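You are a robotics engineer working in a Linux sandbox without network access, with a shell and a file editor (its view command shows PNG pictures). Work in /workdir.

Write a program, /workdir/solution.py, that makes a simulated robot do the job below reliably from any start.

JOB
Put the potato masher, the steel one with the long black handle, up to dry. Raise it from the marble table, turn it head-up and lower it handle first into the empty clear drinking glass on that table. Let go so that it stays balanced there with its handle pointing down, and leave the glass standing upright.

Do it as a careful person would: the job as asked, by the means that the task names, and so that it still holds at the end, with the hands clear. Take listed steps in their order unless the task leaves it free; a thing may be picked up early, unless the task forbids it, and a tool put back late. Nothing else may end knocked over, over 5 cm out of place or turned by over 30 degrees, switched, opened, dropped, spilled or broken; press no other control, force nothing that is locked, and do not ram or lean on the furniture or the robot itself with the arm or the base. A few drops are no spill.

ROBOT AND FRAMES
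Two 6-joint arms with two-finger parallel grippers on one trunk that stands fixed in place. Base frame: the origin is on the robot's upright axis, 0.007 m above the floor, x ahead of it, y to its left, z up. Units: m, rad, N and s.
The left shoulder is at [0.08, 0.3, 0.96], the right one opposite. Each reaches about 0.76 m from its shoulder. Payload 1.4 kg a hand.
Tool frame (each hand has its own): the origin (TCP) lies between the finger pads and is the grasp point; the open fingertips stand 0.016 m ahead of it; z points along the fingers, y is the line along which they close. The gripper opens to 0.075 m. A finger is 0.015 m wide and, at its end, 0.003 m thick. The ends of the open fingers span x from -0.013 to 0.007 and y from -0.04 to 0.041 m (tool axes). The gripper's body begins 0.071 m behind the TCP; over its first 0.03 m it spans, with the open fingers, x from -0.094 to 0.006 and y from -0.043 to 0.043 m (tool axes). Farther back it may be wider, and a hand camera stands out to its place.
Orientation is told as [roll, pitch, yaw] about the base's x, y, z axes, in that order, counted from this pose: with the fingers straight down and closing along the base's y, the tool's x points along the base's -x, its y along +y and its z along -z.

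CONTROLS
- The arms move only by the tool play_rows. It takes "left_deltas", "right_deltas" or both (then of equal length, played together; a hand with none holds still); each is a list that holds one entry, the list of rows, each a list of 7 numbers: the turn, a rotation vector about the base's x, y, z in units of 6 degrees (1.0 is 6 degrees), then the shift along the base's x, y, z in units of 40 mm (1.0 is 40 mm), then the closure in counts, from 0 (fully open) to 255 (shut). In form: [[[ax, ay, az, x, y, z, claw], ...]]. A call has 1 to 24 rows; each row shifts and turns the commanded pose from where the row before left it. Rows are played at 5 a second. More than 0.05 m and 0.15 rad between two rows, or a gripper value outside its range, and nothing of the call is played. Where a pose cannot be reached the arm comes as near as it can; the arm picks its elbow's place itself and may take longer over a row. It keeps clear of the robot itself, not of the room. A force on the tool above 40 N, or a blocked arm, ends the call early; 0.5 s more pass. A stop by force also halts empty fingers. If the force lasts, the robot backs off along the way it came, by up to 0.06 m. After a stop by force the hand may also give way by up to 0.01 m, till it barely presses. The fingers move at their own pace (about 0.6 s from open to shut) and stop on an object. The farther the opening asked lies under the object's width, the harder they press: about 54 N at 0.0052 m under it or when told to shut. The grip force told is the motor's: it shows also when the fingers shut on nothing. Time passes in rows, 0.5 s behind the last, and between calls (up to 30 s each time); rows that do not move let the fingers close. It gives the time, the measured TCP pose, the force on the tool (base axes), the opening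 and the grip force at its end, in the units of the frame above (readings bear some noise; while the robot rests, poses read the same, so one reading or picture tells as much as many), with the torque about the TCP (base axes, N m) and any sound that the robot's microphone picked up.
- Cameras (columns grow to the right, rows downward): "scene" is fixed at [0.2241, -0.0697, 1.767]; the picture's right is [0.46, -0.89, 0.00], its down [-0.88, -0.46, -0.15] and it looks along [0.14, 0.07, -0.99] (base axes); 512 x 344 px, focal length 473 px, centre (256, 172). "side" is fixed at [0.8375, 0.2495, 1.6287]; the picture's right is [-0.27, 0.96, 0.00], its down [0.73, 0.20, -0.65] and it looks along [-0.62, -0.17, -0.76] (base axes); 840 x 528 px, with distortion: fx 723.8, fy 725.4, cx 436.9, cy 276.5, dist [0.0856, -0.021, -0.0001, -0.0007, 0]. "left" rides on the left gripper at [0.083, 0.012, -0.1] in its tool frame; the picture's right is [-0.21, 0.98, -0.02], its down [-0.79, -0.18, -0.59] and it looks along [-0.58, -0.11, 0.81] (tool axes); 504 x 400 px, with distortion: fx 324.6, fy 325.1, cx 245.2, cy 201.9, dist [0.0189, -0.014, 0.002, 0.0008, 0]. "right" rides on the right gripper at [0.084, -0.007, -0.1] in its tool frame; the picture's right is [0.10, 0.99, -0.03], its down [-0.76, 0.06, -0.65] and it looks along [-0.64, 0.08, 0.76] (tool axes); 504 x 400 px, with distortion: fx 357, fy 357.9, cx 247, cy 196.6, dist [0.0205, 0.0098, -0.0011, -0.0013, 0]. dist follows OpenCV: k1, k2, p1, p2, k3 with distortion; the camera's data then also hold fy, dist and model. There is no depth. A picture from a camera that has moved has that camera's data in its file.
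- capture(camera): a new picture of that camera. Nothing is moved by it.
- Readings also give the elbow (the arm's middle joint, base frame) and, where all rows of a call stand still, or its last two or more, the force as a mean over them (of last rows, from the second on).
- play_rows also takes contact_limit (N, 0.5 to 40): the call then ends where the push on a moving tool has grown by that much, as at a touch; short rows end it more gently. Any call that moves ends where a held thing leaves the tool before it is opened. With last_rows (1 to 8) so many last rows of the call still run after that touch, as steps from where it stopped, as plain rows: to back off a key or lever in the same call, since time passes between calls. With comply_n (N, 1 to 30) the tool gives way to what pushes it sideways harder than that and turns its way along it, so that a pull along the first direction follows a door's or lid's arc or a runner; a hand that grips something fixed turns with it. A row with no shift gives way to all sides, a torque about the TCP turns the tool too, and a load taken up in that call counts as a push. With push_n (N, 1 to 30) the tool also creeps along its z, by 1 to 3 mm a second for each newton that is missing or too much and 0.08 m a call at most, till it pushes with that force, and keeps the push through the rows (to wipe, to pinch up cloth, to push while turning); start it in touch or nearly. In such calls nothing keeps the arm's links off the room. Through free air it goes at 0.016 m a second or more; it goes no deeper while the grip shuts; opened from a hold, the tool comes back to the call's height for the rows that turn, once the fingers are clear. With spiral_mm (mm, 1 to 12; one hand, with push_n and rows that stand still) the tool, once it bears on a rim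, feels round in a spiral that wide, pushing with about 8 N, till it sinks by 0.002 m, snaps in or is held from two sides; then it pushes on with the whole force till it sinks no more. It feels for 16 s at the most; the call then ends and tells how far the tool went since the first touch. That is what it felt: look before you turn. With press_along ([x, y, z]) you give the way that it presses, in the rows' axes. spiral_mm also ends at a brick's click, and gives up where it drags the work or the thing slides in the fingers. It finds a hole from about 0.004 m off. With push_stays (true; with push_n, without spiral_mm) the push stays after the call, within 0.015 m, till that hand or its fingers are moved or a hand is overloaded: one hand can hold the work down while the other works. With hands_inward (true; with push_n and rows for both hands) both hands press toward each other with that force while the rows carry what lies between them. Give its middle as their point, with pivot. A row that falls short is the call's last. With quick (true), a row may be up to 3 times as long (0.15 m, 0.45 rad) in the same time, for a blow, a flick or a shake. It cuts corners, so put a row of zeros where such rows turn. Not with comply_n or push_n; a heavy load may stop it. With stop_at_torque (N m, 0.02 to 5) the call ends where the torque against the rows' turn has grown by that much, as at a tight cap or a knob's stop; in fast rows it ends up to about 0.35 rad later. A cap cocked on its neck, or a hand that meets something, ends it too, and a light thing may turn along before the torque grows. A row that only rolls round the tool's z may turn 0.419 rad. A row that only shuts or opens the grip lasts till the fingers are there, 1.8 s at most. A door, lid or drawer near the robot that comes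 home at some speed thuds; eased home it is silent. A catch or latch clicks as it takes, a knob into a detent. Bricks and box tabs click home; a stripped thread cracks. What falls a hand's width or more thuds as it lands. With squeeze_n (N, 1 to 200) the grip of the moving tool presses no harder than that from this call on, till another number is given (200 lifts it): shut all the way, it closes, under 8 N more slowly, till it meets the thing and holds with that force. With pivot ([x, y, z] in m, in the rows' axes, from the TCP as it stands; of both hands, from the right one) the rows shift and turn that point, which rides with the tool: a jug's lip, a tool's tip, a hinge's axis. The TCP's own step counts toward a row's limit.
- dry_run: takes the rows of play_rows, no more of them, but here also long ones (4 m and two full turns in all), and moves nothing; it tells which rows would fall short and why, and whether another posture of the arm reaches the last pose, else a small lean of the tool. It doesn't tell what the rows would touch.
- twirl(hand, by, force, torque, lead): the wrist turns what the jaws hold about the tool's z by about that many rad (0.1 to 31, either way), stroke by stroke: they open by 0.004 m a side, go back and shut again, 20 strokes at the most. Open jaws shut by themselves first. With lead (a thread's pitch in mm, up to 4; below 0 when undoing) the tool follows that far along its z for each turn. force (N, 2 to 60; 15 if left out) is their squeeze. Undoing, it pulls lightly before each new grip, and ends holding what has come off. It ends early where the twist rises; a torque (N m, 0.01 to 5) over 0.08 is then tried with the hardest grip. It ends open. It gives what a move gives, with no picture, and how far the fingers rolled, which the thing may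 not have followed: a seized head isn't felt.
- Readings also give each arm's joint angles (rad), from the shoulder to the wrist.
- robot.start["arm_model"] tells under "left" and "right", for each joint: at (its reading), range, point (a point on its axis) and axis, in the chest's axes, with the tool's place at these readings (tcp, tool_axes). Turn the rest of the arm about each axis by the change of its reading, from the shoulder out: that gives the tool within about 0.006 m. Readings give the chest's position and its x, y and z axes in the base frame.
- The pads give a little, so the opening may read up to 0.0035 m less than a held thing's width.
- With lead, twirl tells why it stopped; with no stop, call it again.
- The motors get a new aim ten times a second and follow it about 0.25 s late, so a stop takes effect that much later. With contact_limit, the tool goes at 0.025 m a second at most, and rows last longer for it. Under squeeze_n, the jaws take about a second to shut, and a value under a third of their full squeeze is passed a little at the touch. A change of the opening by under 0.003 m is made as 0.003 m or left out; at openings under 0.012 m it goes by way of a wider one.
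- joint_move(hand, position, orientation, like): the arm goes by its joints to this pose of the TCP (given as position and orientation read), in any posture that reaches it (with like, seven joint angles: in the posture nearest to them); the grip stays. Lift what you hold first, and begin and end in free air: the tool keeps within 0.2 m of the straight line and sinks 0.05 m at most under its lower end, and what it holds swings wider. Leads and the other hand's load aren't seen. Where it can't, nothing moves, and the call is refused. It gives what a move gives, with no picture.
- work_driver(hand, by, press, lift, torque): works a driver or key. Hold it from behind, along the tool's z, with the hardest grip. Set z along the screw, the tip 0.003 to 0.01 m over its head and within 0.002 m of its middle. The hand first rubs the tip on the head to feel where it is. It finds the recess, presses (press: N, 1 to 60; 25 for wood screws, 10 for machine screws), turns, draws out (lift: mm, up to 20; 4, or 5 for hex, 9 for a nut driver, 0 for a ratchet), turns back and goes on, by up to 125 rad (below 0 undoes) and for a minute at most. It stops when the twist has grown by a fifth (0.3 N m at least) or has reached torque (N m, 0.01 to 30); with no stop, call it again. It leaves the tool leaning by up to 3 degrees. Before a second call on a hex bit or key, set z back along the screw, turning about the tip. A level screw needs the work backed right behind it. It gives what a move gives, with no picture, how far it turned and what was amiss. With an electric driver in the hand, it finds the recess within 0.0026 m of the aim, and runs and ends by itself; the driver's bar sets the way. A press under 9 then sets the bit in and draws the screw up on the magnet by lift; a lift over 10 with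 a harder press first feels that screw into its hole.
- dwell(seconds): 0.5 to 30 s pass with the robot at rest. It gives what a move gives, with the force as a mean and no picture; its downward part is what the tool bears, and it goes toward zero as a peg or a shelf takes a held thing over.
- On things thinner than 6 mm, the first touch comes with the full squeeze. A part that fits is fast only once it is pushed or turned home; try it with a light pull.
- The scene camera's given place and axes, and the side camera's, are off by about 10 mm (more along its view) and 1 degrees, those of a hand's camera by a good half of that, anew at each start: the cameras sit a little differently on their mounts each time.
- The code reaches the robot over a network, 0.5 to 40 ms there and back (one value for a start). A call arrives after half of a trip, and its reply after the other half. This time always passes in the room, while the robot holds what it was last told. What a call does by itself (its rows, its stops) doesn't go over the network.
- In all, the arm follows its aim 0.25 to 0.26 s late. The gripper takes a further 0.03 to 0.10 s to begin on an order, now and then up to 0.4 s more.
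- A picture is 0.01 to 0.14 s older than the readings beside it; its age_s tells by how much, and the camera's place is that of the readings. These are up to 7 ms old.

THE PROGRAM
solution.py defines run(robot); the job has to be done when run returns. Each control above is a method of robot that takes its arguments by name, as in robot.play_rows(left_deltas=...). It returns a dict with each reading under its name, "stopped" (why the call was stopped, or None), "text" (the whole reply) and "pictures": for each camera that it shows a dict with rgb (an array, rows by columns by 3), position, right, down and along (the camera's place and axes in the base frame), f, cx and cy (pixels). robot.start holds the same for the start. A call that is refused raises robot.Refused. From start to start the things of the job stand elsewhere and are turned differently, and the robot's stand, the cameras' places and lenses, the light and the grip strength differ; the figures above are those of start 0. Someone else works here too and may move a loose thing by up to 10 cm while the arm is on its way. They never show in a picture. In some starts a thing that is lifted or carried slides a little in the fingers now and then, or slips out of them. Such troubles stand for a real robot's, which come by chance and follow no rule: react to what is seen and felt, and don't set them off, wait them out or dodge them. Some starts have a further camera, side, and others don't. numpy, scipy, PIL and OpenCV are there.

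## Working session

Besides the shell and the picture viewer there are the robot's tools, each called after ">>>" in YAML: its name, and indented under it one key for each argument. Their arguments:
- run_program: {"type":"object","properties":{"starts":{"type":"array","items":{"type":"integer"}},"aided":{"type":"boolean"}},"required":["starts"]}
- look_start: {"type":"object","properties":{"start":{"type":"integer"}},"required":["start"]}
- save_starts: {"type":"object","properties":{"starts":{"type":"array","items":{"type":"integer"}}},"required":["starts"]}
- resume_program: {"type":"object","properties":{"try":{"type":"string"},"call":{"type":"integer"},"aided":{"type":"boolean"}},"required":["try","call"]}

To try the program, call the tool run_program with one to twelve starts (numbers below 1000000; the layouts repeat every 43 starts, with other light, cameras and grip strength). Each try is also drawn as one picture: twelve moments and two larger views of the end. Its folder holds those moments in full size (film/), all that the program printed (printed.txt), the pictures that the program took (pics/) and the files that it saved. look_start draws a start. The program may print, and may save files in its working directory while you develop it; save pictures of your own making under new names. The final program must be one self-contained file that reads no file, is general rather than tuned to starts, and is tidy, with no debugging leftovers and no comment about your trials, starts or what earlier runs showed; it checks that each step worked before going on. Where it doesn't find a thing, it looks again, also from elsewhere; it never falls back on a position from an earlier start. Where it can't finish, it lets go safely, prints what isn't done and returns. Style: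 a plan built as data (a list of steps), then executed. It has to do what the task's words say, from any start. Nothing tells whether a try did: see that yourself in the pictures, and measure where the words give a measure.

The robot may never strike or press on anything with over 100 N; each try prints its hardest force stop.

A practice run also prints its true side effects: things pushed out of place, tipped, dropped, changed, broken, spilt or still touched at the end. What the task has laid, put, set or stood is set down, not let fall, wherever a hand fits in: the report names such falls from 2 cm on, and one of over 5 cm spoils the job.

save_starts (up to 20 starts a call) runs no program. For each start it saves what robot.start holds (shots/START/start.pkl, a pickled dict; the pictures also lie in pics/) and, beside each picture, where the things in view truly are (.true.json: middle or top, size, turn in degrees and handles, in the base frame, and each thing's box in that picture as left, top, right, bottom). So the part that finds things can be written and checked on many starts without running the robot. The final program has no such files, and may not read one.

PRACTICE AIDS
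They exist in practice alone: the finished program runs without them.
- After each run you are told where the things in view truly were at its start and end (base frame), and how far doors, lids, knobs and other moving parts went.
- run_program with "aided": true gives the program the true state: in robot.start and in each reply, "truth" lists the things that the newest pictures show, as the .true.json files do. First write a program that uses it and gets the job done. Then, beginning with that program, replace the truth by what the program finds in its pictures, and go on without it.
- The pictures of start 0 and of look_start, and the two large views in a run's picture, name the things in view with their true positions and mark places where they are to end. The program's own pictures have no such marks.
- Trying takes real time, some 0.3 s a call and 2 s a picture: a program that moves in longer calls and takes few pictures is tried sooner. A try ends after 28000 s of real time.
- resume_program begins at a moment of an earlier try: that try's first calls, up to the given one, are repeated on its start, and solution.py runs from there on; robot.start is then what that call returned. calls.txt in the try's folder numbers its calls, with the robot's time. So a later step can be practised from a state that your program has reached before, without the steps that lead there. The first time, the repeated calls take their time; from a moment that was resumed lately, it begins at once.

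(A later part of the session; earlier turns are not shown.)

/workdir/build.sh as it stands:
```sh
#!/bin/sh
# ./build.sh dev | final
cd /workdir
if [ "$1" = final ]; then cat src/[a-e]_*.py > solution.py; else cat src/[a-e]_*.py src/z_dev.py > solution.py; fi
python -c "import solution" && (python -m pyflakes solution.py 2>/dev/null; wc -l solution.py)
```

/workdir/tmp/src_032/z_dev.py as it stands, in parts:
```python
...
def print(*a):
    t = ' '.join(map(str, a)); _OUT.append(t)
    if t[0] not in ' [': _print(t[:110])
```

```bash
cd /workdir && sed -n 860,1200p solution.py
```

```text
    def grip(self, hand, opening):
        claw = round(255 * (1 - opening / WIDE_OPEN))
        if claw != self.claw[hand]:
            self.claw[hand] = claw
            self.play(hand, np.zeros((3, 6)))

    def follow(self, hand, way, pace):
        """Lead the tool along close-set poses. Returns why it was stopped, or None."""
        effort = np.maximum(norm(np.diff(way[:, :3, 3], axis=0), axis=1),
                            norm(turn_between(way[:-1], way[1:]), axis=1) / 3.3)
        done = np.concatenate([[0], np.cumsum(effort + 1e-9)])
        way = way[np.searchsorted(done, np.linspace(0, done[-1], int(done[-1] / pace) + 2))]
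        steps = np.hstack([turn_between(way[:-1], way[1:]) / ROW_TURN, np.diff(way[:, :3, 3], axis=0) / ROW_SHIFT])
        for rows in np.array_split(np.arange(len(steps)), (len(steps) + 23) // 24):
            stopped = self.play(hand, steps[rows])
            if stopped:
                return stopped
            tool, aim = self.tool(hand), way[rows[-1] + 1]
            if norm((tool - aim)[:3, 3]) > 0.035 or norm(turn_between(tool, aim)) > 0.2:
                return 'the arm fell short'
        return None

    def line(self, hand, goal, pace):
        return self.follow(hand, blend(self.tool(hand), goal, np.linspace(0, 1, 200)), pace)

    def settle(self, hand, goal, pace, point=np.zeros(3), within=0.004):
        """Go straight to a pose, and correct till this point of the tool is there."""
        for _ in range(4):
            tool = self.tool(hand)
            if norm(place(tool, point) - place(goal, point)) < within and norm(turn_between(tool, goal)) < 0.05:
                break
            stopped = self.line(hand, goal, pace)
            if stopped:
                return stopped
        return None

    def feel(self, hand, goal, pace):
        """Go straight toward a pose, step by step. True if the tool comes to bear on something.

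        The force reading is mostly friction, so a touch is told by the soft arm no longer following.
        """
        start = self.tool(hand)
        length, ahead = norm((goal - start)[:3, 3]), unit((goal - start)[:3, 3])
        gone, lag, slack = 0, 0, 0.024
        while gone < length - pace / 2:
            on_line, onward = blend(start, goal, np.array([gone, gone + pace]) / length)
            stopped = self.line(hand, onward @ inverse(on_line) @ blend(self.tool(hand), on_line, [0.4])[0], BRISK)
            before, gone = gone, (self.tool(hand) - start)[:3, 3] @ ahead
            lag, slack = (0, 0.011) if gone - before > 0.35 * pace else (lag + pace + before - gone, slack)
            if stopped or lag > slack:
                self.line(hand, pose(-0.7 * lag * ahead) @ self.tool(hand), BRISK)
                return True
        return False


# ---------------------------------------------------------------- the job

TABLE_GUESS = 0.76  # where the search begins; the hand's camera and the fingers find the true height
CAMERA_ERROR = 0.04  # a thing found farther off than this has been moved
THINNEST_HOLD = 0.0006

# How the held masher is seen to be off from where it is believed, counted from the glass.
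Sighting = namedtuple('Sighting', 'heel_error axis_error sight')


def ring(middle, radius, count):
    return middle + radius * heading(np.arange(count) * 2 * np.pi / count)


def parallax(sights, other):
    """The angle between lines of sight; a difference in their slopes counts for little."""
    return np.arccos(np.clip(unit(sights * [1, 1, 0.4]) @ unit(other * [1, 1, 0.4]), -1, 1))


def agree(sightings):
    """The errors of the heel and of the axis that best suit the sightings, and their discord."""
    heel_errors, axis_errors, sights = map(np.array, zip(*sightings))
    across = unit(np.cross(sights, Z))
    scales = np.stack([across / 0.002, np.cross(across, sights) / 0.0055, sights / 0.03], 1)
    heel = np.linalg.lstsq(np.vstack(scales), (scales @ heel_errors[..., None]).ravel(), rcond=None)[0]
    axis = np.linalg.solve(across.T @ across + 0.7 * np.eye(3), across.T @ (across * axis_errors).sum(1))
    return heel, axis, norm(scales @ (heel_errors - heel)[..., None])


def glass_near(view, foot, radius, least=0.55):
    """The spot of the glass within a radius of a guess, or None. The view is levelled by it."""
    matches = find_glasses(view, foot[2], norm(map_points(foot[2]) - foot, axis=-1) < radius, 3)
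    if not matches or matches[0][1] < least:
        return None
    sharp = view.sharpened()
    glass, _ = fit_glass(view, matches[0][0], foot[2],
                         lambda glasses: sharp.glass_support(glasses) + view.glass_symmetry(glasses) / 2, 0.0025)
    return view.level_by(glass)


class Job:
    """What is known about the room, and the steps that work in it."""

    def __init__(self, robot):
        self.robot, self.arms = robot, Arms(robot)
        self.lenses = {hand: (View(hand, robot.start['pictures'][hand], robot.start, 1), self.arms.tool(hand))
                       for hand in SIDE}
        unknown = np.ones((len(MAP_X), len(MAP_Y)), bool)
        self.room = Room(TABLE_GUESS, unknown, unknown)
        self.offset = np.zeros(3)  # what the hands have found the scene camera to be off by
        self.masher = self.grasp = self.held = self.stations = self.backdrop = self.seen_foot = None
        self.holding = self.in_glass = False

    @property
    def held_masher(self):
        return self.arms.tool(self.grasp.hand) @ inverse(self.held)

    @property
    def tip_in_hand(self):
        return place(inverse(self.held), TIP * X)

    @property
    def route(self):
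        """The tool's poses at the stations, and after it has withdrawn."""
        tools = pose(self.room.glass) @ self.stations @ self.held
        return np.concatenate([tools, tools[-1:] @ WITHDRAWAL])

    def correct(self, shift):
        """Shift all that is known about the table's top."""
        self.offset = self.offset + shift
        self.room.move(shift)
        if self.grasp.spot is not None:
            self.grasp = self.grasp._replace(spot=pose(shift * [0.5, 0.5, 1]) @ self.grasp.spot)

    # Looking.

    def look(self, camera, distance):
        if camera in SIDE:
            self.arms.come_to_rest()
        view = View(camera, self.robot.capture(camera=camera)['pictures'][camera], self.arms.readings, distance)
        if camera == 'scene':
            view.frame[:3, 3] += self.offset
        self.check()
        return view

    def views_of(self, hand, marks, count, route=None):
        """Views of the marks by a hand's camera, each from another side and clear of the other hand's route."""
        screens = self.arms.balls(OTHER[hand], route)
        tools, sights, merit = plan_vantages(self.room, hand, self.lenses[hand], marks, self.fixed_for(hand), screens)
        joints = joints_for(hand, tools)[0]
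        apart = np.full(len(tools), rad(50))
        for _ in range(count):
            if not (apart > rad(12)).any():
                return
            effort = norm(joints - joints_for(hand, self.arms.tool(hand))[0], axis=1)
            worth = merit + 2.5 * apart + 0.7 * (apart > rad(25)) - 0.2 * effort
            best = np.argmax(np.where(apart > rad(12), worth, -np.inf))
            apart = np.minimum(apart, parallax(sights, sights[best]))
            try:
                way = plan_way(self.room, hand, self.arms.tool(hand), tools[best], self.fixed_for(hand))
            except Setback:
                continue
            if not (self.arms.follow(hand, way, BRISK) or self.arms.settle(hand, tools[best], BRISK, within=0.015)):
                yield self.look(hand, 0.42)

    def overviews(self, first):
        """Views in which to search the table: the fixed cameras, then the hands' cameras."""
        yield first
        if 'side' in self.robot.start['pictures']:
            yield self.look('side', 1.0)
        for hand, side in SIDE.items():
            for x, y in ((0.45, 0.1), (0.68, 0.08), (0.55, 0.33)):
                yield from self.views_of(hand, ring([x, y * side, self.room.level], 0.16, 12), 1)
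            self.park(hand)

    def sighting(self, views, believed, foot, spread):
        """The sighting of the held masher in views of what has changed, or None."""
        seen, _ = fit_masher(views, believed, (spread, spread, 0.01), rad([12, 3, 3]), -0.16, 0.3, 1200)
        seen, _ = fit_masher(views[:1], seen, (0.003, 0.003, 0.01), rad([5, 1.5, 1.5]), -0.16, 0.2)
        if views[0].masher_support(seen[None])[0] < 0.55:
            return None
        seen, _ = fit_masher([views[0].sharpened()], seen, (0.002, 0.002, 0.005), rad([5, 1, 1]), -0.16, 0.2)
        eye, heel = views[0].eye, place(believed, HEEL * X)
        seen_heel = eye + unit(place(seen, HEEL * X) - eye) * norm(heel - eye)
        return Sighting(seen_heel - heel, (seen - believed)[:3, 0], unit(foot + GLASS_HEIGHT * Z - eye))

    def sight_over_glass(self, view):
        """A sighting of the held masher, or None. It is told from the room behind it by moving it aside."""
        hand, masher = self.grasp.hand, self.held_masher
        self.seen_foot = glass_near(view, self.room.glass, 0.15)
        if self.seen_foot is None:
            return None
        tool = self.arms.tool(hand)
        aside = pose(0.04 * np.outer([1, -1], unit(np.cross(Z, masher[:3, 3] - view.eye))) + 0.01 * Z) @ tool
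        joints, play = joints_for(hand, aside)
        gap = between(arm_balls(hand, joints), BALL_RADII, self.arms.balls(view.name))
        self.check(self.arms.line(hand, aside[np.argmax(np.minimum(play, 4 * gap - 0.08))], SLOW))
        self.backdrop = self.look(view.name, view.distance)
        self.backdrop.frame = view.frame
        views = [view.against(self.backdrop), self.backdrop.against(view)]
        views[1].frame = tool @ inverse(self.arms.tool(hand)) @ view.frame
        self.check(self.arms.settle(hand, tool, SLOW, self.tip_in_hand, 0.01))
        sighting = self.sighting(views, masher, self.seen_foot, 0.024)
        return sighting and sighting._replace(heel_error=sighting.heel_error + self.room.glass - self.seen_foot)

    def measure_over_glass(self):
        """Set the beliefs about the glass and the grip right by two views from the free hand.

        Returns by how much the handle was off.
        """
        hand, foot, masher = self.grasp.hand, self.room.glass, self.held_masher
        marks = np.vstack([ring(foot, 0.05, 6), ring(foot + GLASS_HEIGHT * Z, 0.055, 8),
                           ring(place(masher, HEEL * X), 0.04, 8), ring(place(masher, NECK * X), 0.03, 6)])
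        sightings = []
        for sighting in filter(None, map(self.sight_over_glass, self.views_of(OTHER[hand], marks, 6, self.route))):
            for earlier in sorted(sightings, key=lambda earlier: -parallax(earlier.sight, sighting.sight)):
                heel_error, axis_error, discord = agree([earlier, sighting])
                if parallax(earlier.sight, sighting.sight) > rad(17) and discord < 3:
                    masher = self.held_masher
                    heel = place(masher, HEEL * X) + heel_error - foot
                    self.held = pose(rotation=turn(np.cross(axis_error @ masher[:3, :3], X))) @ self.held
                    self.room.glass = place(self.held_masher, HEEL * X) - heel
                    return norm(heel_error)
            sightings.append(sighting)
        raise Setback('the handle and the glass are not to be seen together')

    def measure_in_glass(self):
        """By how much the handle is off, across the view of the free hand, which has kept still.

        None if the holding hand hides the glass.
        """
        view = self.look(self.backdrop.name, self.backdrop.distance)
        view.frame, view.is_level = self.backdrop.frame, True
        if view.at(view.open, ring(self.seen_foot + GLASS_HEIGHT * Z, RIM_RADIUS + 0.01, 12)).mean() < 0.6:
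            return None
        foot = glass_near(view, self.seen_foot, 0.025, 0.45)
        if foot is None:
            raise Setback('the glass is not where it was')
        believed = pose(foot - self.room.glass) @ self.held_masher
        sighting = self.sighting([view.against(self.backdrop)], believed, foot, 0.008)
        if sighting is None:
            raise Setback('the handle is not to be seen in the glass')
        return sighting.heel_error

    # Moving.

    def check(self, stopped=None):
        if self.holding and self.arms.width(self.grasp.hand) < THINNEST_HOLD:
            self.holding = False
            raise Slip('the masher slipped from the fingers')
        if stopped:
            raise Setback(stopped)

    def fixed_for(self, hand):
        """Balls that this hand must go round: the other arm, and the masher where it is held or stands."""
        balls = [self.arms.balls(OTHER[hand])]
        if self.holding and hand != self.grasp.hand:
            balls.append(as_balls(place(self.held_masher, MASHER_BALLS[:, :3]), MASHER_BALLS[:, 3] + 0.01))
        elif self.in_glass and not self.holding:
            balls += [as_balls(ring(self.room.glass + height * Z, 0.45 * height - 0.03, 8), 0.05)
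                      for height in (0.13, 0.17, 0.21)]
        return np.vstack(balls)

    def travel(self, hand, goal):
        held = self.held if self.holding and hand == self.grasp.hand else None
        stopped = None
        for _ in range(2):
            way = plan_way(self.room, hand, self.arms.tool(hand), goal, self.fixed_for(hand), held)
            stopped = self.arms.follow(hand, way, BRISK if held is None else STEADY)
            self.check()
            if not stopped:
                break
        self.check(stopped)

    def park(self, hand):
        if norm((self.arms.tool(hand) - PARKED[hand])[:3, 3]) > 0.04:
            self.travel(hand, PARKED[hand])

    def steer(self, goal, stages=1):
        """Move the held masher straight to a pose."""
        hand = self.grasp.hand
        for aim in blend(self.arms.tool(hand), goal, np.arange(1, stages) / stages) if stages > 1 else []:
            self.check(self.arms.line(hand, aim, SLOW))
        self.check(self.arms.settle(hand, goal, SLOW, self.tip_in_hand, 0.005))

    def touch_down(self, hand, expected):
        """Lower the hand till it bears on something. Returns how far above the expected pose that is."""
        self.arms.feel(hand, pose(-0.04 * Z) @ expected, GENTLE)
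        self.check()
        return (self.arms.tool(hand) - expected)[2, 3]

    def lay_down(self):
        """Lower the level masher to the table, let go and draw the hand back."""
        hand = self.grasp.hand
        tool = self.arms.tool(hand)
        self.touch_down(hand, pose((self.room.level + FINGERTIP - tool[2, 3]) * Z) @ tool)
        self.holding = False
        self.arms.grip(hand, GRASP_OPENING)
        self.arms.line(hand, hovering(self.arms.tool(hand)), STEADY)

    def draw_out(self):
        """Raise the held masher straight up till its tip is clear of the rim."""
        rise = place(self.route[0], self.tip_in_hand)[2] - place(self.held_masher, TIP * X)[2]
        if rise > 0.015:
            self.steer(pose(rise * Z) @ self.arms.tool(self.grasp.hand), int(rise / 0.03) + 1)
        self.in_glass = False

    def plan_stations(self):
        self.stations, rating = plan_stations(self.grasp.hand, self.room.glass, self.held)
        if rating < -0.1:
            raise Setback('the glass is out of reach')

    # The steps.

    def free_hands(self):
        """Lay the masher back on the table if it is held."""
        if not self.holding:
            return
        hand, held = self.grasp.hand, self.grasp.held
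        self.park(OTHER[hand])
        if self.in_glass:
            self.draw_out()
        masher = self.held_masher
        if masher[2, 3] > self.room.level + 0.09 or self.room.masher_clearance(masher) < 0:
            spots = np.concatenate([[self.masher], free_spots(self.room)])
            merit = (rate_grasps(self.room, hand, spots @ held) - norm(spots - self.masher, axis=(1, 2)) / 4
                     + 10 * np.minimum(self.room.masher_clearance(spots), 0.07))
            over_spot = pose(LIFT * Z) @ spots[np.argmax(merit)] @ held
            self.travel(hand, over_spot)
            self.check(self.arms.settle(hand, over_spot, SLOW, within=0.01))
        self.lay_down()

    def clear_view(self):
        for hand in sorted(SIDE, key=lambda hand: self.grasp is not None and hand == self.grasp.hand):
            tool = self.arms.tool(hand)
            if tool[2, 3] < self.room.level + 0.08:
                self.arms.grip(hand, GRASP_OPENING)
                self.arms.line(hand, hovering(tool, self.room.level + 0.11 - tool[2, 3]), STEADY)
            self.park(hand)
            self.arms.grip(hand, WIDE_OPEN)

    def survey(self):
        level, known = TABLE_GUESS + self.offset[2], self.room.glass
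        scene = self.look('scene', 1.0)
        top, things = map_table(scene, level)
        cells = map_points(level)
```

```bash
cd /workdir && sed -n 1200,1420p solution.py
```

```text
        cells = map_points(level)
        self.room = Room(level, top, things, known)
        in_reach = np.min([norm((cells - shoulder)[..., :2], axis=-1) for shoulder in SHOULDER.values()], 0) < 0.9
        region = in_reach & (cells[..., 0] > 0.2) & (top | (scene.at(scene.open, cells) < 0.5))

        def hidden_by(points, radii):
            shadows = points + scene.slide(points, level - points[:, 2])
            return between(cells[..., None, :], 0, as_balls(shadows, radii)) < 0

        for view in self.overviews(scene):
            masher, support = find_lying_masher(view, level, region)
            if support > 0.58 and not (self.in_glass and norm((place(masher, TIP * X) - known)[:2]) < 0.05):
                break
        else:
            raise Setback('the masher is not to be seen on the table')
        middle = place(masher, NECK * X)
        slide = view.slide(middle, level + place(LYING, NECK * X)[2] - middle[2])
        self.masher, self.in_glass = pose(slide) @ laid_flat(masher, NECK), False
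        under_masher = hidden_by(place(self.masher, MASHER_BALLS[:, :3]), MASHER_BALLS[:, 3] + 0.024)
        glass = self.find_glass(scene, region & ~under_masher, known)
        under_glass = hidden_by(glass + np.linspace(0, GLASS_HEIGHT, 4)[:, None] * Z, RIM_RADIUS + 0.024)
        self.room = Room(level, top, things & ~under_masher & ~under_glass, glass)

    def find_glass(self, scene, region, known):
        """The first likely spot of the glass that is known already or that a hand's camera bears out."""
        level = self.room.level
        for view in self.overviews(scene):
            for glass, support in find_glasses(view, level, region, 4):
                if support < 0.5:
                    break
                foot = glass[:3, 3] + view.slide(place(glass, GLASS_HEIGHT * Z), level - glass[2, 3])
                if known is not None and norm((foot - known)[:2]) < 0.015:
                    return foot
                hand = min(SIDE, key=lambda hand: norm(foot - SHOULDER[hand]))
                self.room.glass = foot
                marks = np.vstack([ring(foot, 0.07, 8), ring(foot + GLASS_HEIGHT * Z, 0.07, 8)])
                if any(glass_near(near, foot, 0.07) is not None for near in self.views_of(hand, marks, 2)):
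                    return foot
        raise Setback('the glass is not to be seen')

    def approach(self):
        """Choose a grasp and bring the open fingers close over it, guided by the hand's camera."""
        self.grasp = plan_grasp(self.room, self.masher)
        hand, approach = self.grasp.hand, self.grasp.approach
        self.park(OTHER[hand])
        self.travel(hand, hovering(self.masher @ approach))
        self.sight_grasp(0.018)
        self.arms.grip(hand, GRASP_OPENING)
        self.check(self.arms.settle(hand, hovering(self.masher @ approach, 0.05), STEADY, within=0.008))
        self.sight_grasp(0.006)

    def sight_grasp(self, spread):
        hand, approach, _, _ = self.grasp
        along = approach[0, 3]
        view = self.look(hand, 0.2)
        masher, _ = fit_masher([view], self.masher, (spread, spread, 0.011), rad([3, 3, 3]), along, 0.5, 1200)
        seen, believed = place(masher, along * X), place(self.masher, along * X)
        slide = view.slide(seen, 0.75 * (believed - seen)[2])  # one picture tells little of the height
        shift = seen + slide - believed
        match = max(view.head_match(masher), view.masher_support(masher[None])[0][0] if along < NECK else 0)
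        if match < 0.66 or norm(shift) > 3.2 * spread:
            raise Setback('the masher is not where it was')
        self.correct(shift if norm(shift[:2]) < CAMERA_ERROR else shift * Z)
        self.masher = pose(slide) @ laid_flat(masher, along)
        tool = self.masher @ approach
        if joints_for(hand, tool)[1] < -0.03 or self.room.hand_clearance(tool) < 0.004:
            raise Setback('this grasp is out of reach')

    def take(self):
        hand, approach, held, _ = self.grasp
        tool, by_handle = self.masher @ approach, held[0, 3] < NECK
        self.check(self.arms.settle(hand, pose(0.026 * Z) @ tool, SLOW))
        height = self.touch_down(hand, tool)
        if not -0.035 < height < 0.022:
            self.offset = np.zeros(3)
            raise Setback('the fingers did not meet the table where it should be')
        if by_handle or abs(held[2, 1]) > 0.3:
            self.arms.grip(hand, 0.032 if by_handle else 0.024)
            height = self.touch_down(hand, tool)
        self.correct(height * Z)
        self.arms.grip(hand, 0)
        thinnest, thickest = (0.008, 0.026) if by_handle else (THINNEST_HOLD, 0.007)
        if not thinnest < self.arms.width(hand) < thickest:
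            self.offset = self.offset * Z
            raise Setback('the fingers missed the masher')
        self.holding, self.held = True, held
        self.check(self.arms.settle(hand, pose(LIFT * Z) @ self.arms.tool(hand), SLOW, within=0.008))

    def shift(self):
        hand, _, held, spot = self.grasp
        self.check(self.arms.settle(hand, pose(LIFT * Z) @ spot @ held, SLOW, within=0.01))
        self.lay_down()

    def check_hold(self):
        view = self.look(self.grasp.hand, 0.15)
        masher, _ = fit_masher([view], self.held_masher, (0.006, 0.006, 0.006), rad([6, 1.5, 1.5]), 0, 1)
        if view.head_match(masher) < 0.55:
            raise Setback('the plate does not sit square in the fingers')

    def upend(self):
        self.plan_stations()
        self.travel(self.grasp.hand, self.route[0])

    def centre(self):
        hand = self.grasp.hand
        for _ in range(5):
            self.draw_out()
            self.steer(self.route[0])
            error = self.measure_over_glass()
            if joints_for(hand, self.route)[1].min() < LEAST_PLAY / 2:
                self.plan_stations()
            elif error < 0.016:
                self.steer(self.route[0])
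                return
            swept = self.arms.balls(hand, blend(self.arms.tool(hand), self.route[0], [0.5, 1]))
            if between(swept[:, :3], swept[:, 3], self.arms.balls(OTHER[hand])) < 0.02:
                self.park(OTHER[hand])
        raise Setback('the handle does not come to rest over the glass')

    def enter(self):
        self.in_glass = True
        blocked = self.arms.feel(self.grasp.hand, self.route[1], SLOW)
        self.check('the handle met something on its way in' if blocked else None)
        error = self.measure_in_glass()
        if error is None or norm(error) > 0.018:
            raise Setback('the handle is not seen where it should be in the glass')
        self.room.glass = self.room.glass - error

    def seat(self):
        self.steer(self.route[2], 5)
        self.touch_down(self.grasp.hand, self.route[3])
        error = self.measure_in_glass()
        tip = place(self.held_masher, TIP * X) - self.room.glass + (0 if error is None else error)
        if abs(tip[2] - GLASS_FLOOR) > 0.02 or norm(tip[:2]) > RIM_RADIUS:
            raise Setback('the handle is not on the floor of the glass')

    def release(self):
        """Open the fingers by degrees, so that the masher settles against the rim, and withdraw them."""
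        hand = self.grasp.hand
        self.park(OTHER[hand])
        self.holding, tool = False, self.arms.tool(hand)
        for opening in (0.006, 0.01, 0.015, 0.022, 0.035, 0.06):
            self.arms.grip(hand, opening)
        for aim in blend(tool, tool @ WITHDRAWAL, [0.15, 0.35, 0.6, 1]):
            self.arms.line(hand, aim, GENTLE)

    def verify(self):
        foot = self.room.glass
        hand = min(SIDE, key=lambda hand: norm(foot - SHOULDER[hand]))
        marks = np.vstack([ring(foot + height * Z, 0.06, 8) for height in (0, 0.1, 0.2)])
        for view in itertools.chain([self.look('scene', 1.0)], self.views_of(hand, marks, 4)):
            seen_foot = glass_near(view, foot, 0.08, 0.5)
            if seen_foot is not None and find_standing_masher(view, seen_foot)[1] > 0.55:
                return
        raise Setback('the masher is not to be seen standing in the glass')


# ---------------------------------------------------------------- the plan

# A step is skipped unless its condition holds. The work goes on with the step named under "then",
# else with the next one; after a setback it goes on with the step named under "retry".
Step = namedtuple('Step', 'name action condition then retry', defaults=(None, None, 'free the hands'))
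PLAN = [
    Step('free the hands', Job.free_hands),
    Step('draw the arms out of the view', Job.clear_view),
    Step('find the masher and the glass', Job.survey),
    Step('bring a hand over the masher', Job.approach),
    Step('take the masher and raise it', Job.take),
    Step('lay it within easy reach', Job.shift, lambda job: job.grasp.spot is not None, then='free the hands'),
    Step('see that it sits in the fingers', Job.check_hold),
    Step('turn it head-up', Job.upend),
    Step('centre its handle over the glass', Job.centre),
    Step('lower the handle into the glass', Job.enter, retry='centre its handle over the glass'),
    Step('set it on the floor of the glass', Job.seat, retry='centre its handle over the glass'),
    Step('let go', Job.release),
    Step('draw the hand away', Job.clear_view, retry='draw the hand away'),
    Step('see that it stands in the upright glass', Job.verify),
    Step('draw the arms clear', Job.clear_view, retry='draw the arms clear'),
]
MOST_SETBACKS, MOST_STEPS = 9, 110


def give_up(job, index, errors):
    for action in (Job.free_hands, Job.clear_view):
        try:
            action(job)
        except errors as error:
            print(f'While giving up: {error}.')
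    print('Not done: ' + '; '.join(step.name for step in PLAN[index:] if step.condition is None) + '.')


def run(robot):
    job, errors = Job(robot), (Setback, robot.Refused)
    names = [step.name for step in PLAN]
    index = setbacks = 0
    for _ in range(MOST_STEPS):
        if index == len(PLAN):
            print('Done: the masher stands handle down in the glass.')
            return
        step = PLAN[index]
        if step.condition and not step.condition(job):
            index += 1
            continue
        try:
            step.action(job)
            index = names.index(step.then) if step.then else index + 1
        except errors as error:
            print(f'Could not {step.name}: {error}.')
            setbacks += 1
            if setbacks == MOST_SETBACKS:
                break
            index = names.index(step.retry)
            if isinstance(error, Slip):
                index = names.index('draw the hand away') if job.in_glass else 0
    give_up(job, index, errors)
```

```bash
cd /workdir && python - <<'E'
import ast,re,collections
src=open('solution.py').read()
t=ast.parse(src)
names=collections.Counter(re.findall(r'[A-Za-z_][A-Za-z_0-9]*',src))
defs=set()
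for n in ast.walk(t):
    if isinstance(n,(ast.FunctionDef,ast.ClassDef)): defs.add(n.name)
    if isinstance(n,ast.Name) and isinstance(n.ctx,ast.Store): defs.add(n.id)
    if isinstance(n,ast.Attribute) and isinstance(n.ctx,ast.Store): defs.add(n.attr)
    if isinstance(n,ast.arg): defs.add(n.arg)
    if isinstance(n,ast.alias): defs.add((n.asname or n.name).split('.')[0])
print([d for d in defs if names[d]<2])
for f in ast.walk(t):
    if isinstance(f,ast.FunctionDef):
        st={n.id for n in ast.walk(f) if isinstance(n,ast.Name) and isinstance(n.ctx,ast.Store)}|{a.arg for a in f.args.args}
        ld={n.id for n in ast.walk(f) if isinstance(n,ast.Name) and isinstance(n.ctx,ast.Load)}
        u=st-ld-{'_','self'}
        if u: print(f.name,u)
E
grep -n -i -E "start [0-9]|trial|debug|truth|open\(|imwrite|pickle" solution.py
```

```text
[]
249:        self.open = self.left_open(name, readings)
282:    def left_open(self, name, readings):
397:        trials = np.vstack([best, best[random.integers(len(best), size=size)] + steps])
398:        scores = support(trials * spread) - 0.004 * (trials ** 2).sum(1)
399:        best = trials[np.argsort(-scores)[:12]]
```

>>> run_program:
  starts: [57,58,59,60,61,62,63,64,65,66]

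```text
start 57: the program ran to its end; ended at 193 s after 158 calls; force stops 0; side effects: none; picture: runs/036_start57/film.png
truly, at the start (base frame, m): potato masher middle [0.682, 0.002, 0.779], turned -157.0 degrees; juice glass middle [0.461, -0.02, 0.819], turned -119.0 degrees
truly, at the end (base frame, m): potato masher middle [0.487, -0.036, 0.895], turned -35.0 degrees; juice glass middle [0.461, -0.02, 0.819], turned -119.0 degrees
Done: the masher stands handle down in the glass.

start 58: the program ran to its end; ended at 137 s after 106 calls; force stops 0; side effects: none; picture: runs/036_start58/film.png
truly, at the start (base frame, m): potato masher middle [0.482, 0.162, 0.771], turned -157.0 degrees; juice glass middle [0.499, -0.031, 0.812], turned -31.0 degrees; ladle middle [0.46, 0.466, 0.803], turned 177.0 degrees; paper napkin middle [0.139, 0.537, 0.76], its own corners [[0.129, 0.65, 0.76], [0.026, 0.528, 0.76], [0.149, 0.425, 0.759], [0.252, 0.547, 0.759]], 100% lying open; wiping cloth middle [0.309, 0.663, 0.76], its own corners [[0.283, 0.786, 0.762], [0.186, 0.674, 0.76], [0.335, 0.546, 0.76], [0.431, 0.658, 0.76]], 100% lying open
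truly, at the end (base frame, m): potato masher middle [0.473, -0.046, 0.887], turned -154.0 degrees; juice glass middle [0.499, -0.031, 0.812], turned -31.0 degrees; paper napkin middle [0.139, 0.537, 0.76], its own corners [[0.129, 0.65, 0.76], [0.026, 0.528, 0.76], [0.149, 0.425, 0.759], [0.252, 0.547, 0.759]], 100% lying open; ladle middle [0.46, 0.466, 0.803], turned 177.0 degrees; wiping cloth middle [0.309, 0.663, 0.76], its own corners [[0.283, 0.786, 0.762], [0.186, 0.674, 0.76], [0.335, 0.546, 0.76], [0.431, 0.658, 0.76]], 100% lying open; banknote middle [0.01, 0.604, 0.76], its own corners [[-0.071, 0.628, 0.759], [0.039, 0.526, 0.759], [0.09, 0.58, 0.76], [-0.02, 0.682, 0.759]], 100% lying open; banknote middle [0.071, 0.67, 0.76], its own corners [[-0.011, 0.688, 0.759], [0.106, 0.594, 0.759], [0.152, 0.651, 0.759], [0.036, 0.745, 0.76]], 100% lying open; banknote checker lamp switch middle [0.245, 0.856, 0.92], turned to 0.0 degrees (shut 0.0, open 90.0)
truly, parts that move: banknote checker lamp switch turns from 0 (shut) to 90 (open) degrees: 0 at the start, 0 to 0 on the way, 0 at the end
Done: the masher stands handle down in the glass.

start 59: the program ran to its end; ended at 230 s after 175 calls; force stops 0; side effects: none; picture: runs/036_start59/film.png
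truly, at the start (base frame, m): potato masher middle [0.596, 0.018, 0.762], turned -31.0 degrees; juice glass middle [0.461, -0.119, 0.803], turned 92.0 degrees; ladle middle [0.553, 0.331, 0.794], turned 164.0 degrees
truly, at the end (base frame, m): potato masher middle [0.488, -0.108, 0.878], turned 26.0 degrees; juice glass middle [0.46, -0.119, 0.803], turned 93.0 degrees; ladle middle [0.553, 0.331, 0.794], turned 164.0 degrees
Could not bring a hand over the masher: the masher is not where it was.
Done: the masher stands handle down in the glass.

start 60: the program ran to its end; ended at 180 s after 148 calls; force stops 0; side effects: none; picture: runs/036_start60/film.png
truly, at the start (base frame, m): potato masher middle [0.48, -0.122, 0.77], turned 156.0 degrees; juice glass middle [0.691, 0.137, 0.81], turned -99.0 degrees; ladle middle [0.334, -0.32, 0.801], turned 55.0 degrees; wiping cloth middle [0.329, -0.693, 0.759], its own corners [[0.266, -0.802, 0.761], [0.413, -0.784, 0.759], [0.389, -0.589, 0.759], [0.242, -0.607, 0.759]], 100% lying open
truly, at the end (base frame, m): potato masher middle [0.674, 0.114, 0.886], turned -139.0 degrees; juice glass middle [0.695, 0.137, 0.81], turned -106.0 degrees; wiping cloth middle [0.329, -0.693, 0.759], its own corners [[0.266, -0.802, 0.761], [0.413, -0.784, 0.759], [0.389, -0.589, 0.759], [0.242, -0.607, 0.759]], 100% lying open; ladle middle [0.334, -0.32, 0.801], turned 55.0 degrees; banknote checker lamp switch middle [0.247, -0.879, 0.919], turned to 0.0 degrees (shut 0.0, open 90.0)
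truly, parts that move: banknote checker lamp switch turns from 0 (shut) to 90 (open) degrees: 0 at the start, 0 to 0 on the way, 0 at the end
Could not set it on the floor of the glass: the handle is not on the floor of the glass.
Done: the masher stands handle down in the glass.

start 61: the program ran to its end; ended at 257 s after 202 calls; force stops 0; side effects: none; picture: runs/036_start61/film.png
truly, at the start (base frame, m): potato masher middle [0.566, 0.074, 0.764], turned 134.0 degrees; juice glass middle [0.719, -0.103, 0.804], turned 162.0 degrees
truly, at the end (base frame, m): potato masher middle [0.702, -0.078, 0.88], turned 126.0 degrees; juice glass middle [0.719, -0.103, 0.804], turned 162.0 degrees
Could not bring a hand over the masher: the masher is not where it was.
Done: the masher stands handle down in the glass.

start 62: the program ran to its end; ended at 122 s after 92 calls; force stops 0; side effects: none; picture: runs/036_start62/film.png
truly, at the start (base frame, m): potato masher middle [0.44, 0.167, 0.779], turned 23.0 degrees; juice glass middle [0.452, -0.051, 0.819], turned -29.0 degrees; ladle middle [0.372, 0.379, 0.81], turned -96.0 degrees; paper napkin middle [0.132, 0.564, 0.767], its own corners [[0.136, 0.677, 0.768], [0.019, 0.568, 0.767], [0.128, 0.451, 0.767], [0.245, 0.56, 0.767]], 100% lying open; wiping cloth middle [0.316, 0.668, 0.768], its own corners [[0.305, 0.793, 0.77], [0.196, 0.694, 0.768], [0.327, 0.548, 0.768], [0.437, 0.647, 0.768]], 100% lying open
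truly, at the end (base frame, m): potato masher middle [0.481, -0.041, 0.895], turned 30.0 degrees; juice glass middle [0.451, -0.051, 0.819], turned -29.0 degrees; paper napkin middle [0.132, 0.564, 0.767], its own corners [[0.136, 0.677, 0.768], [0.019, 0.568, 0.767], [0.128, 0.451, 0.767], [0.245, 0.56, 0.767]], 100% lying open; wiping cloth middle [0.316, 0.668, 0.768], its own corners [[0.305, 0.793, 0.77], [0.196, 0.694, 0.768], [0.327, 0.548, 0.768], [0.437, 0.647, 0.768]], 100% lying open; ladle middle [0.372, 0.379, 0.81], turned -96.0 degrees; banknote middle [0.081, 0.703, 0.767], its own corners [[0.002, 0.732, 0.767], [0.106, 0.624, 0.767], [0.159, 0.675, 0.767], [0.055, 0.783, 0.768]], 100% lying open; banknote checker lamp switch middle [0.277, 0.867, 0.928], turned to 0.0 degrees (shut 0.0, open 90.0)
truly, parts that move: banknote checker lamp switch turns from 0 (shut) to 90 (open) degrees: 0 at the start, 0 to 0 on the way, 0 at the end
Done: the masher stands handle down in the glass.

start 63: the program ran to its end; ended at 210 s after 167 calls; force stops 0; side effects: none; picture: runs/036_start63/film.png
truly, at the start (base frame, m): potato masher middle [0.682, 0.092, 0.767], turned -37.0 degrees; juice glass middle [0.583, -0.045, 0.808], turned -103.0 degrees; ladle middle [0.538, 0.425, 0.799], turned -88.0 degrees; paper napkin middle [0.204, 0.523, 0.755], its own corners [[0.21, 0.636, 0.756], [0.091, 0.53, 0.755], [0.198, 0.41, 0.755], [0.317, 0.517, 0.755]], 100% lying open
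truly, at the end (base frame, m): potato masher middle [0.555, -0.059, 0.883], turned -163.0 degrees; juice glass middle [0.583, -0.045, 0.808], turned -103.0 degrees; paper napkin middle [0.204, 0.523, 0.755], its own corners [[0.21, 0.636, 0.756], [0.091, 0.53, 0.755], [0.198, 0.41, 0.755], [0.317, 0.517, 0.755]], 100% lying open; ladle middle [0.538, 0.425, 0.799], turned -88.0 degrees
Could not bring a hand over the masher: the masher is not where it was.
Done: the masher stands handle down in the glass.

start 64: the program ran to its end; ended at 243 s after 177 calls; force stops 0; side effects: none; picture: runs/036_start64/film.png
truly, at the start (base frame, m): potato masher middle [0.44, -0.18, 0.774], turned -130.0 degrees; juice glass middle [0.718, 0.1, 0.814], turned -135.0 degrees; ladle middle [0.449, -0.423, 0.805], turned -30.0 degrees
truly, at the end (base frame, m): potato masher middle [0.71, 0.073, 0.89], turned -116.0 degrees; juice glass middle [0.719, 0.101, 0.814], turned -136.0 degrees; ladle middle [0.449, -0.423, 0.805], turned -30.0 degrees; wiping cloth middle [0.357, -0.733, 0.763], its own corners [[0.293, -0.841, 0.765], [0.44, -0.825, 0.763], [0.418, -0.629, 0.763], [0.271, -0.646, 0.763]], 100% lying open
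Could not bring a hand over the masher: the masher is not where it was.
Done: the masher stands handle down in the glass.

start 65: the program ran to its end; ended at 180 s after 146 calls; force stops 0; side effects: none; picture: runs/036_start65/film.png
truly, at the start (base frame, m): potato masher middle [0.515, 0.202, 0.763], turned -53.0 degrees; juice glass middle [0.681, -0.055, 0.803], turned 63.0 degrees; ladle middle [0.466, 0.448, 0.794], turned 180.0 degrees; paper napkin middle [0.106, 0.554, 0.751], its own corners [[0.102, 0.668, 0.752], [-0.007, 0.55, 0.751], [0.111, 0.441, 0.751], [0.219, 0.559, 0.751]], 100% lying open; wiping cloth middle [0.282, 0.672, 0.752], its own corners [[0.262, 0.796, 0.754], [0.16, 0.689, 0.752], [0.302, 0.553, 0.752], [0.404, 0.66, 0.752]], 100% lying open
truly, at the end (base frame, m): potato masher middle [0.699, -0.079, 0.879], turned -61.0 degrees; juice glass middle [0.681, -0.054, 0.803], turned 63.0 degrees; paper napkin middle [0.106, 0.554, 0.751], its own corners [[0.102, 0.668, 0.752], [-0.007, 0.55, 0.751], [0.111, 0.441, 0.751], [0.219, 0.559, 0.751]], 100% lying open; ladle middle [0.466, 0.448, 0.794], turned 180.0 degrees; wiping cloth middle [0.282, 0.672, 0.752], its own corners [[0.262, 0.796, 0.754], [0.16, 0.689, 0.752], [0.302, 0.553, 0.752], [0.404, 0.66, 0.752]], 100% lying open
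Done: the masher stands handle down in the glass.

start 66: the program ran to its end; ended at 182 s after 135 calls; force stops 0; side effects: none; picture: runs/036_start66/film.png
truly, at the start (base frame, m): potato masher middle [0.525, 0.142, 0.78], turned -85.0 degrees; juice glass middle [0.47, -0.136, 0.821], turned -155.0 degrees; ladle middle [0.763, 0.381, 0.812], turned 159.0 degrees
truly, at the end (base frame, m): potato masher middle [0.494, -0.143, 0.896], turned -4.0 degrees; juice glass middle [0.464, -0.137, 0.821], turned -160.0 degrees
Could not take the masher and raise it: the masher slipped from the fingers.
Done: the masher stands handle down in the glass.
```

View /workdir/runs/036_start66/film.png

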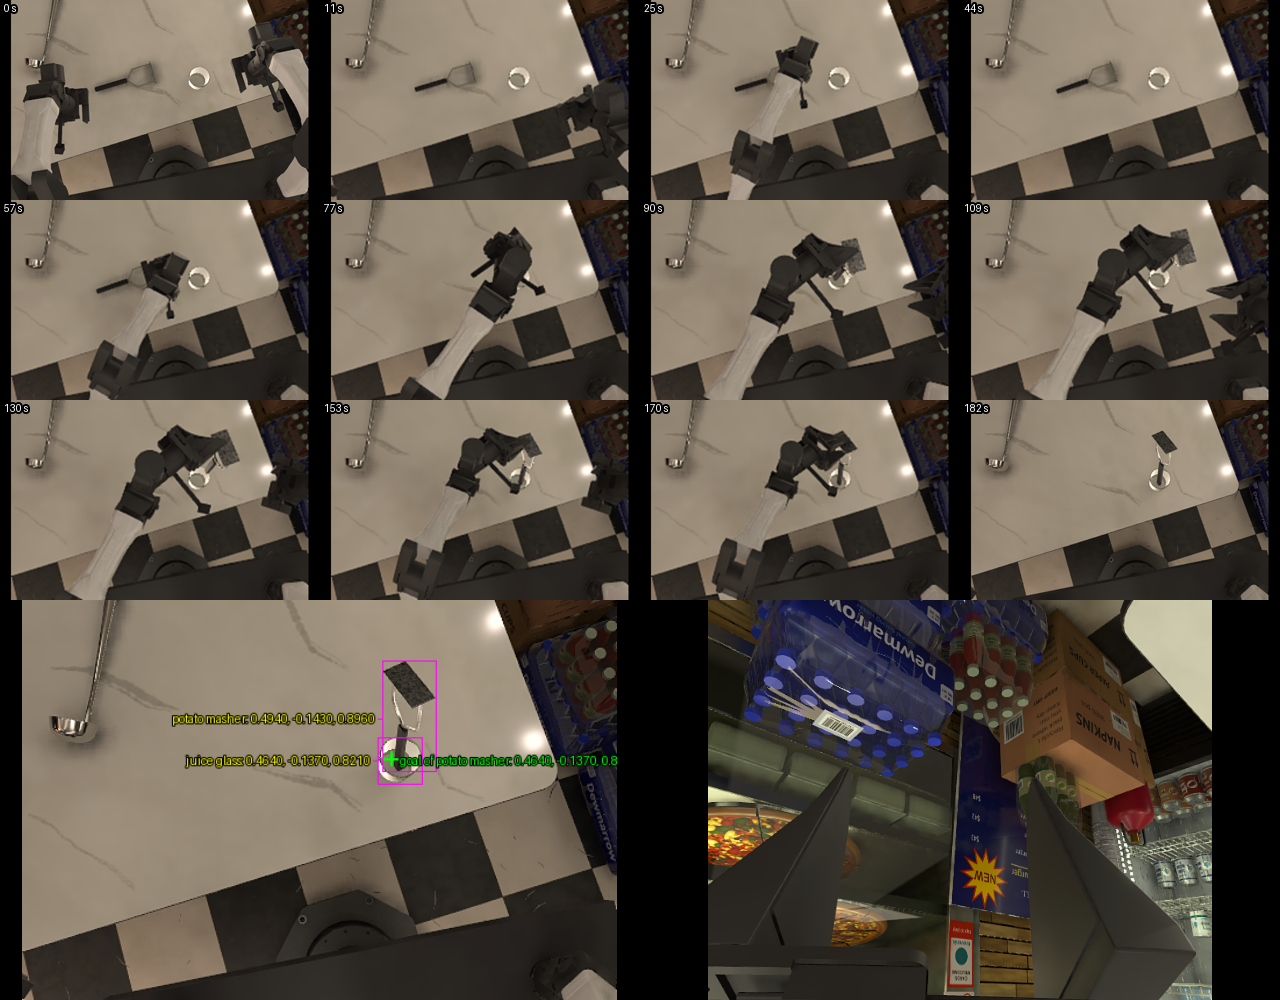

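View /workdir/runs/036_start60/film.png

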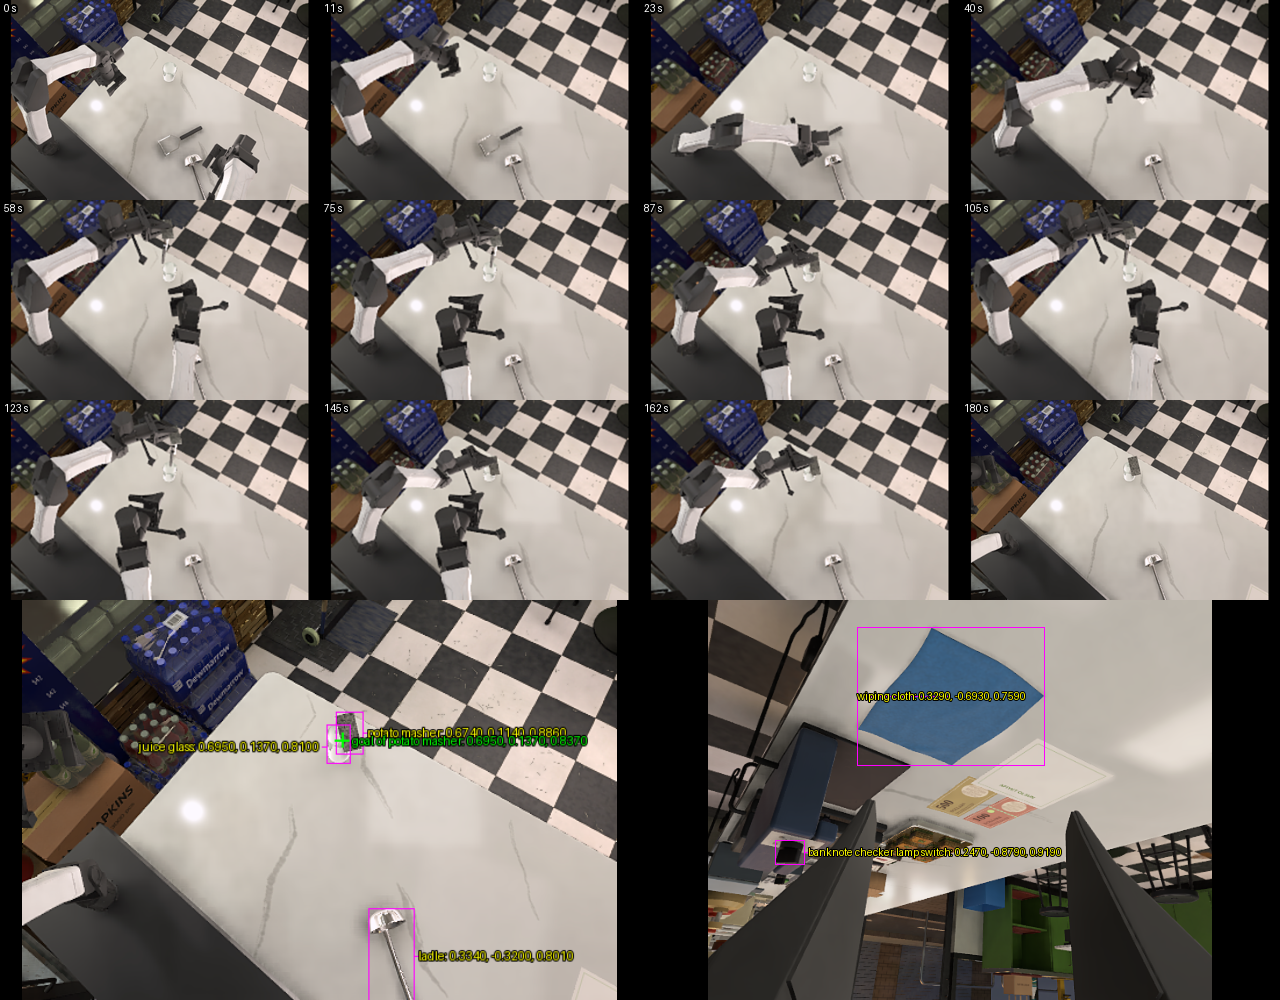

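```bash
cd /workdir && cat calls.py | head -30; ls runs/036_start60 runs/036_start60/pics; sed -n 1,5p runs/036_start60/calls.txt | cut -c1-400
```

```text
exec(open('/workdir/dev.py').read())
L=pickle.load(open(f'/workdir/runs/{sys.argv[1]}/log.pkl','rb')); lo,hi=map(int,sys.argv[2:4]); prev=None
for e in L:
    if e['kind']!='play_rows': continue
    o=e['out']; h='left' if 'left_deltas' in e['kw'] else 'right'; r=np.array(e['kw'][h+'_deltas'][0])
    if lo<=e['n']<=hi and prev:
        A,B=read_tool(prev,h),read_tool(o,h)
        print(e['n'],e['tag'],h[0],len(r),'cmd',(r[:,3:6].sum(0)*40).round().astype(int),(r[:,:3].sum(0)*6).round(1),'did',((B-A)[:3,3]*1e3).round().astype(int),np.degrees(turn_between(A,B)).round(1),'z',B[2,3],'F',o[h+'_contact_force'],'w',o[h+'_width'],(o['stopped'] or '')[11:18])
    prev=o
runs/036_start60:
calls.txt
film
film.png
pics
printed.txt
solution.py

runs/036_start60/pics:
000_left.json
000_left.png
000_right.json
000_right.png
000_scene.json
000_scene.png
000_side.json
000_side.png
004_scene.json
004_scene.png
008_left.json
008_left.png
012_left.json
012_left.png
016_left.json
016_left.png
033_left.json
033_left.png
044_right.json
044_right.png
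048_right.json
048_right.png
054_right.json
054_right.png
057_right.json
057_right.png
075_right.json
075_right.png
087_right.json
087_right.png
098_right.json
098_right.png
102_right.json
102_right.png
108_right.json
108_right.png
111_right.json
111_right.png
129_right.json
129_right.png
153_right.json
153_right.png
171_scene.json
171_scene.png
174_left.json
174_left.png
1 2.6 s play_rows
2 5.1 s play_rows
3 5.1 s capture
4 10.9 s play_rows
5 12.4 s dwell
```

```bash
cd /workdir && cp solution.py final_v1.py && ./build.sh dev && python - <<'E'
import cv2,numpy as np
ims=[cv2.imread(f'runs/036_start60/pics/{n}_right.png') for n in ('075','087','129','153')]
cv2.imwrite('tmp/a.png',np.vstack([np.hstack(ims[:2]),np.hstack(ims[2:])]))
E
```

```text
1494 solution.py
```

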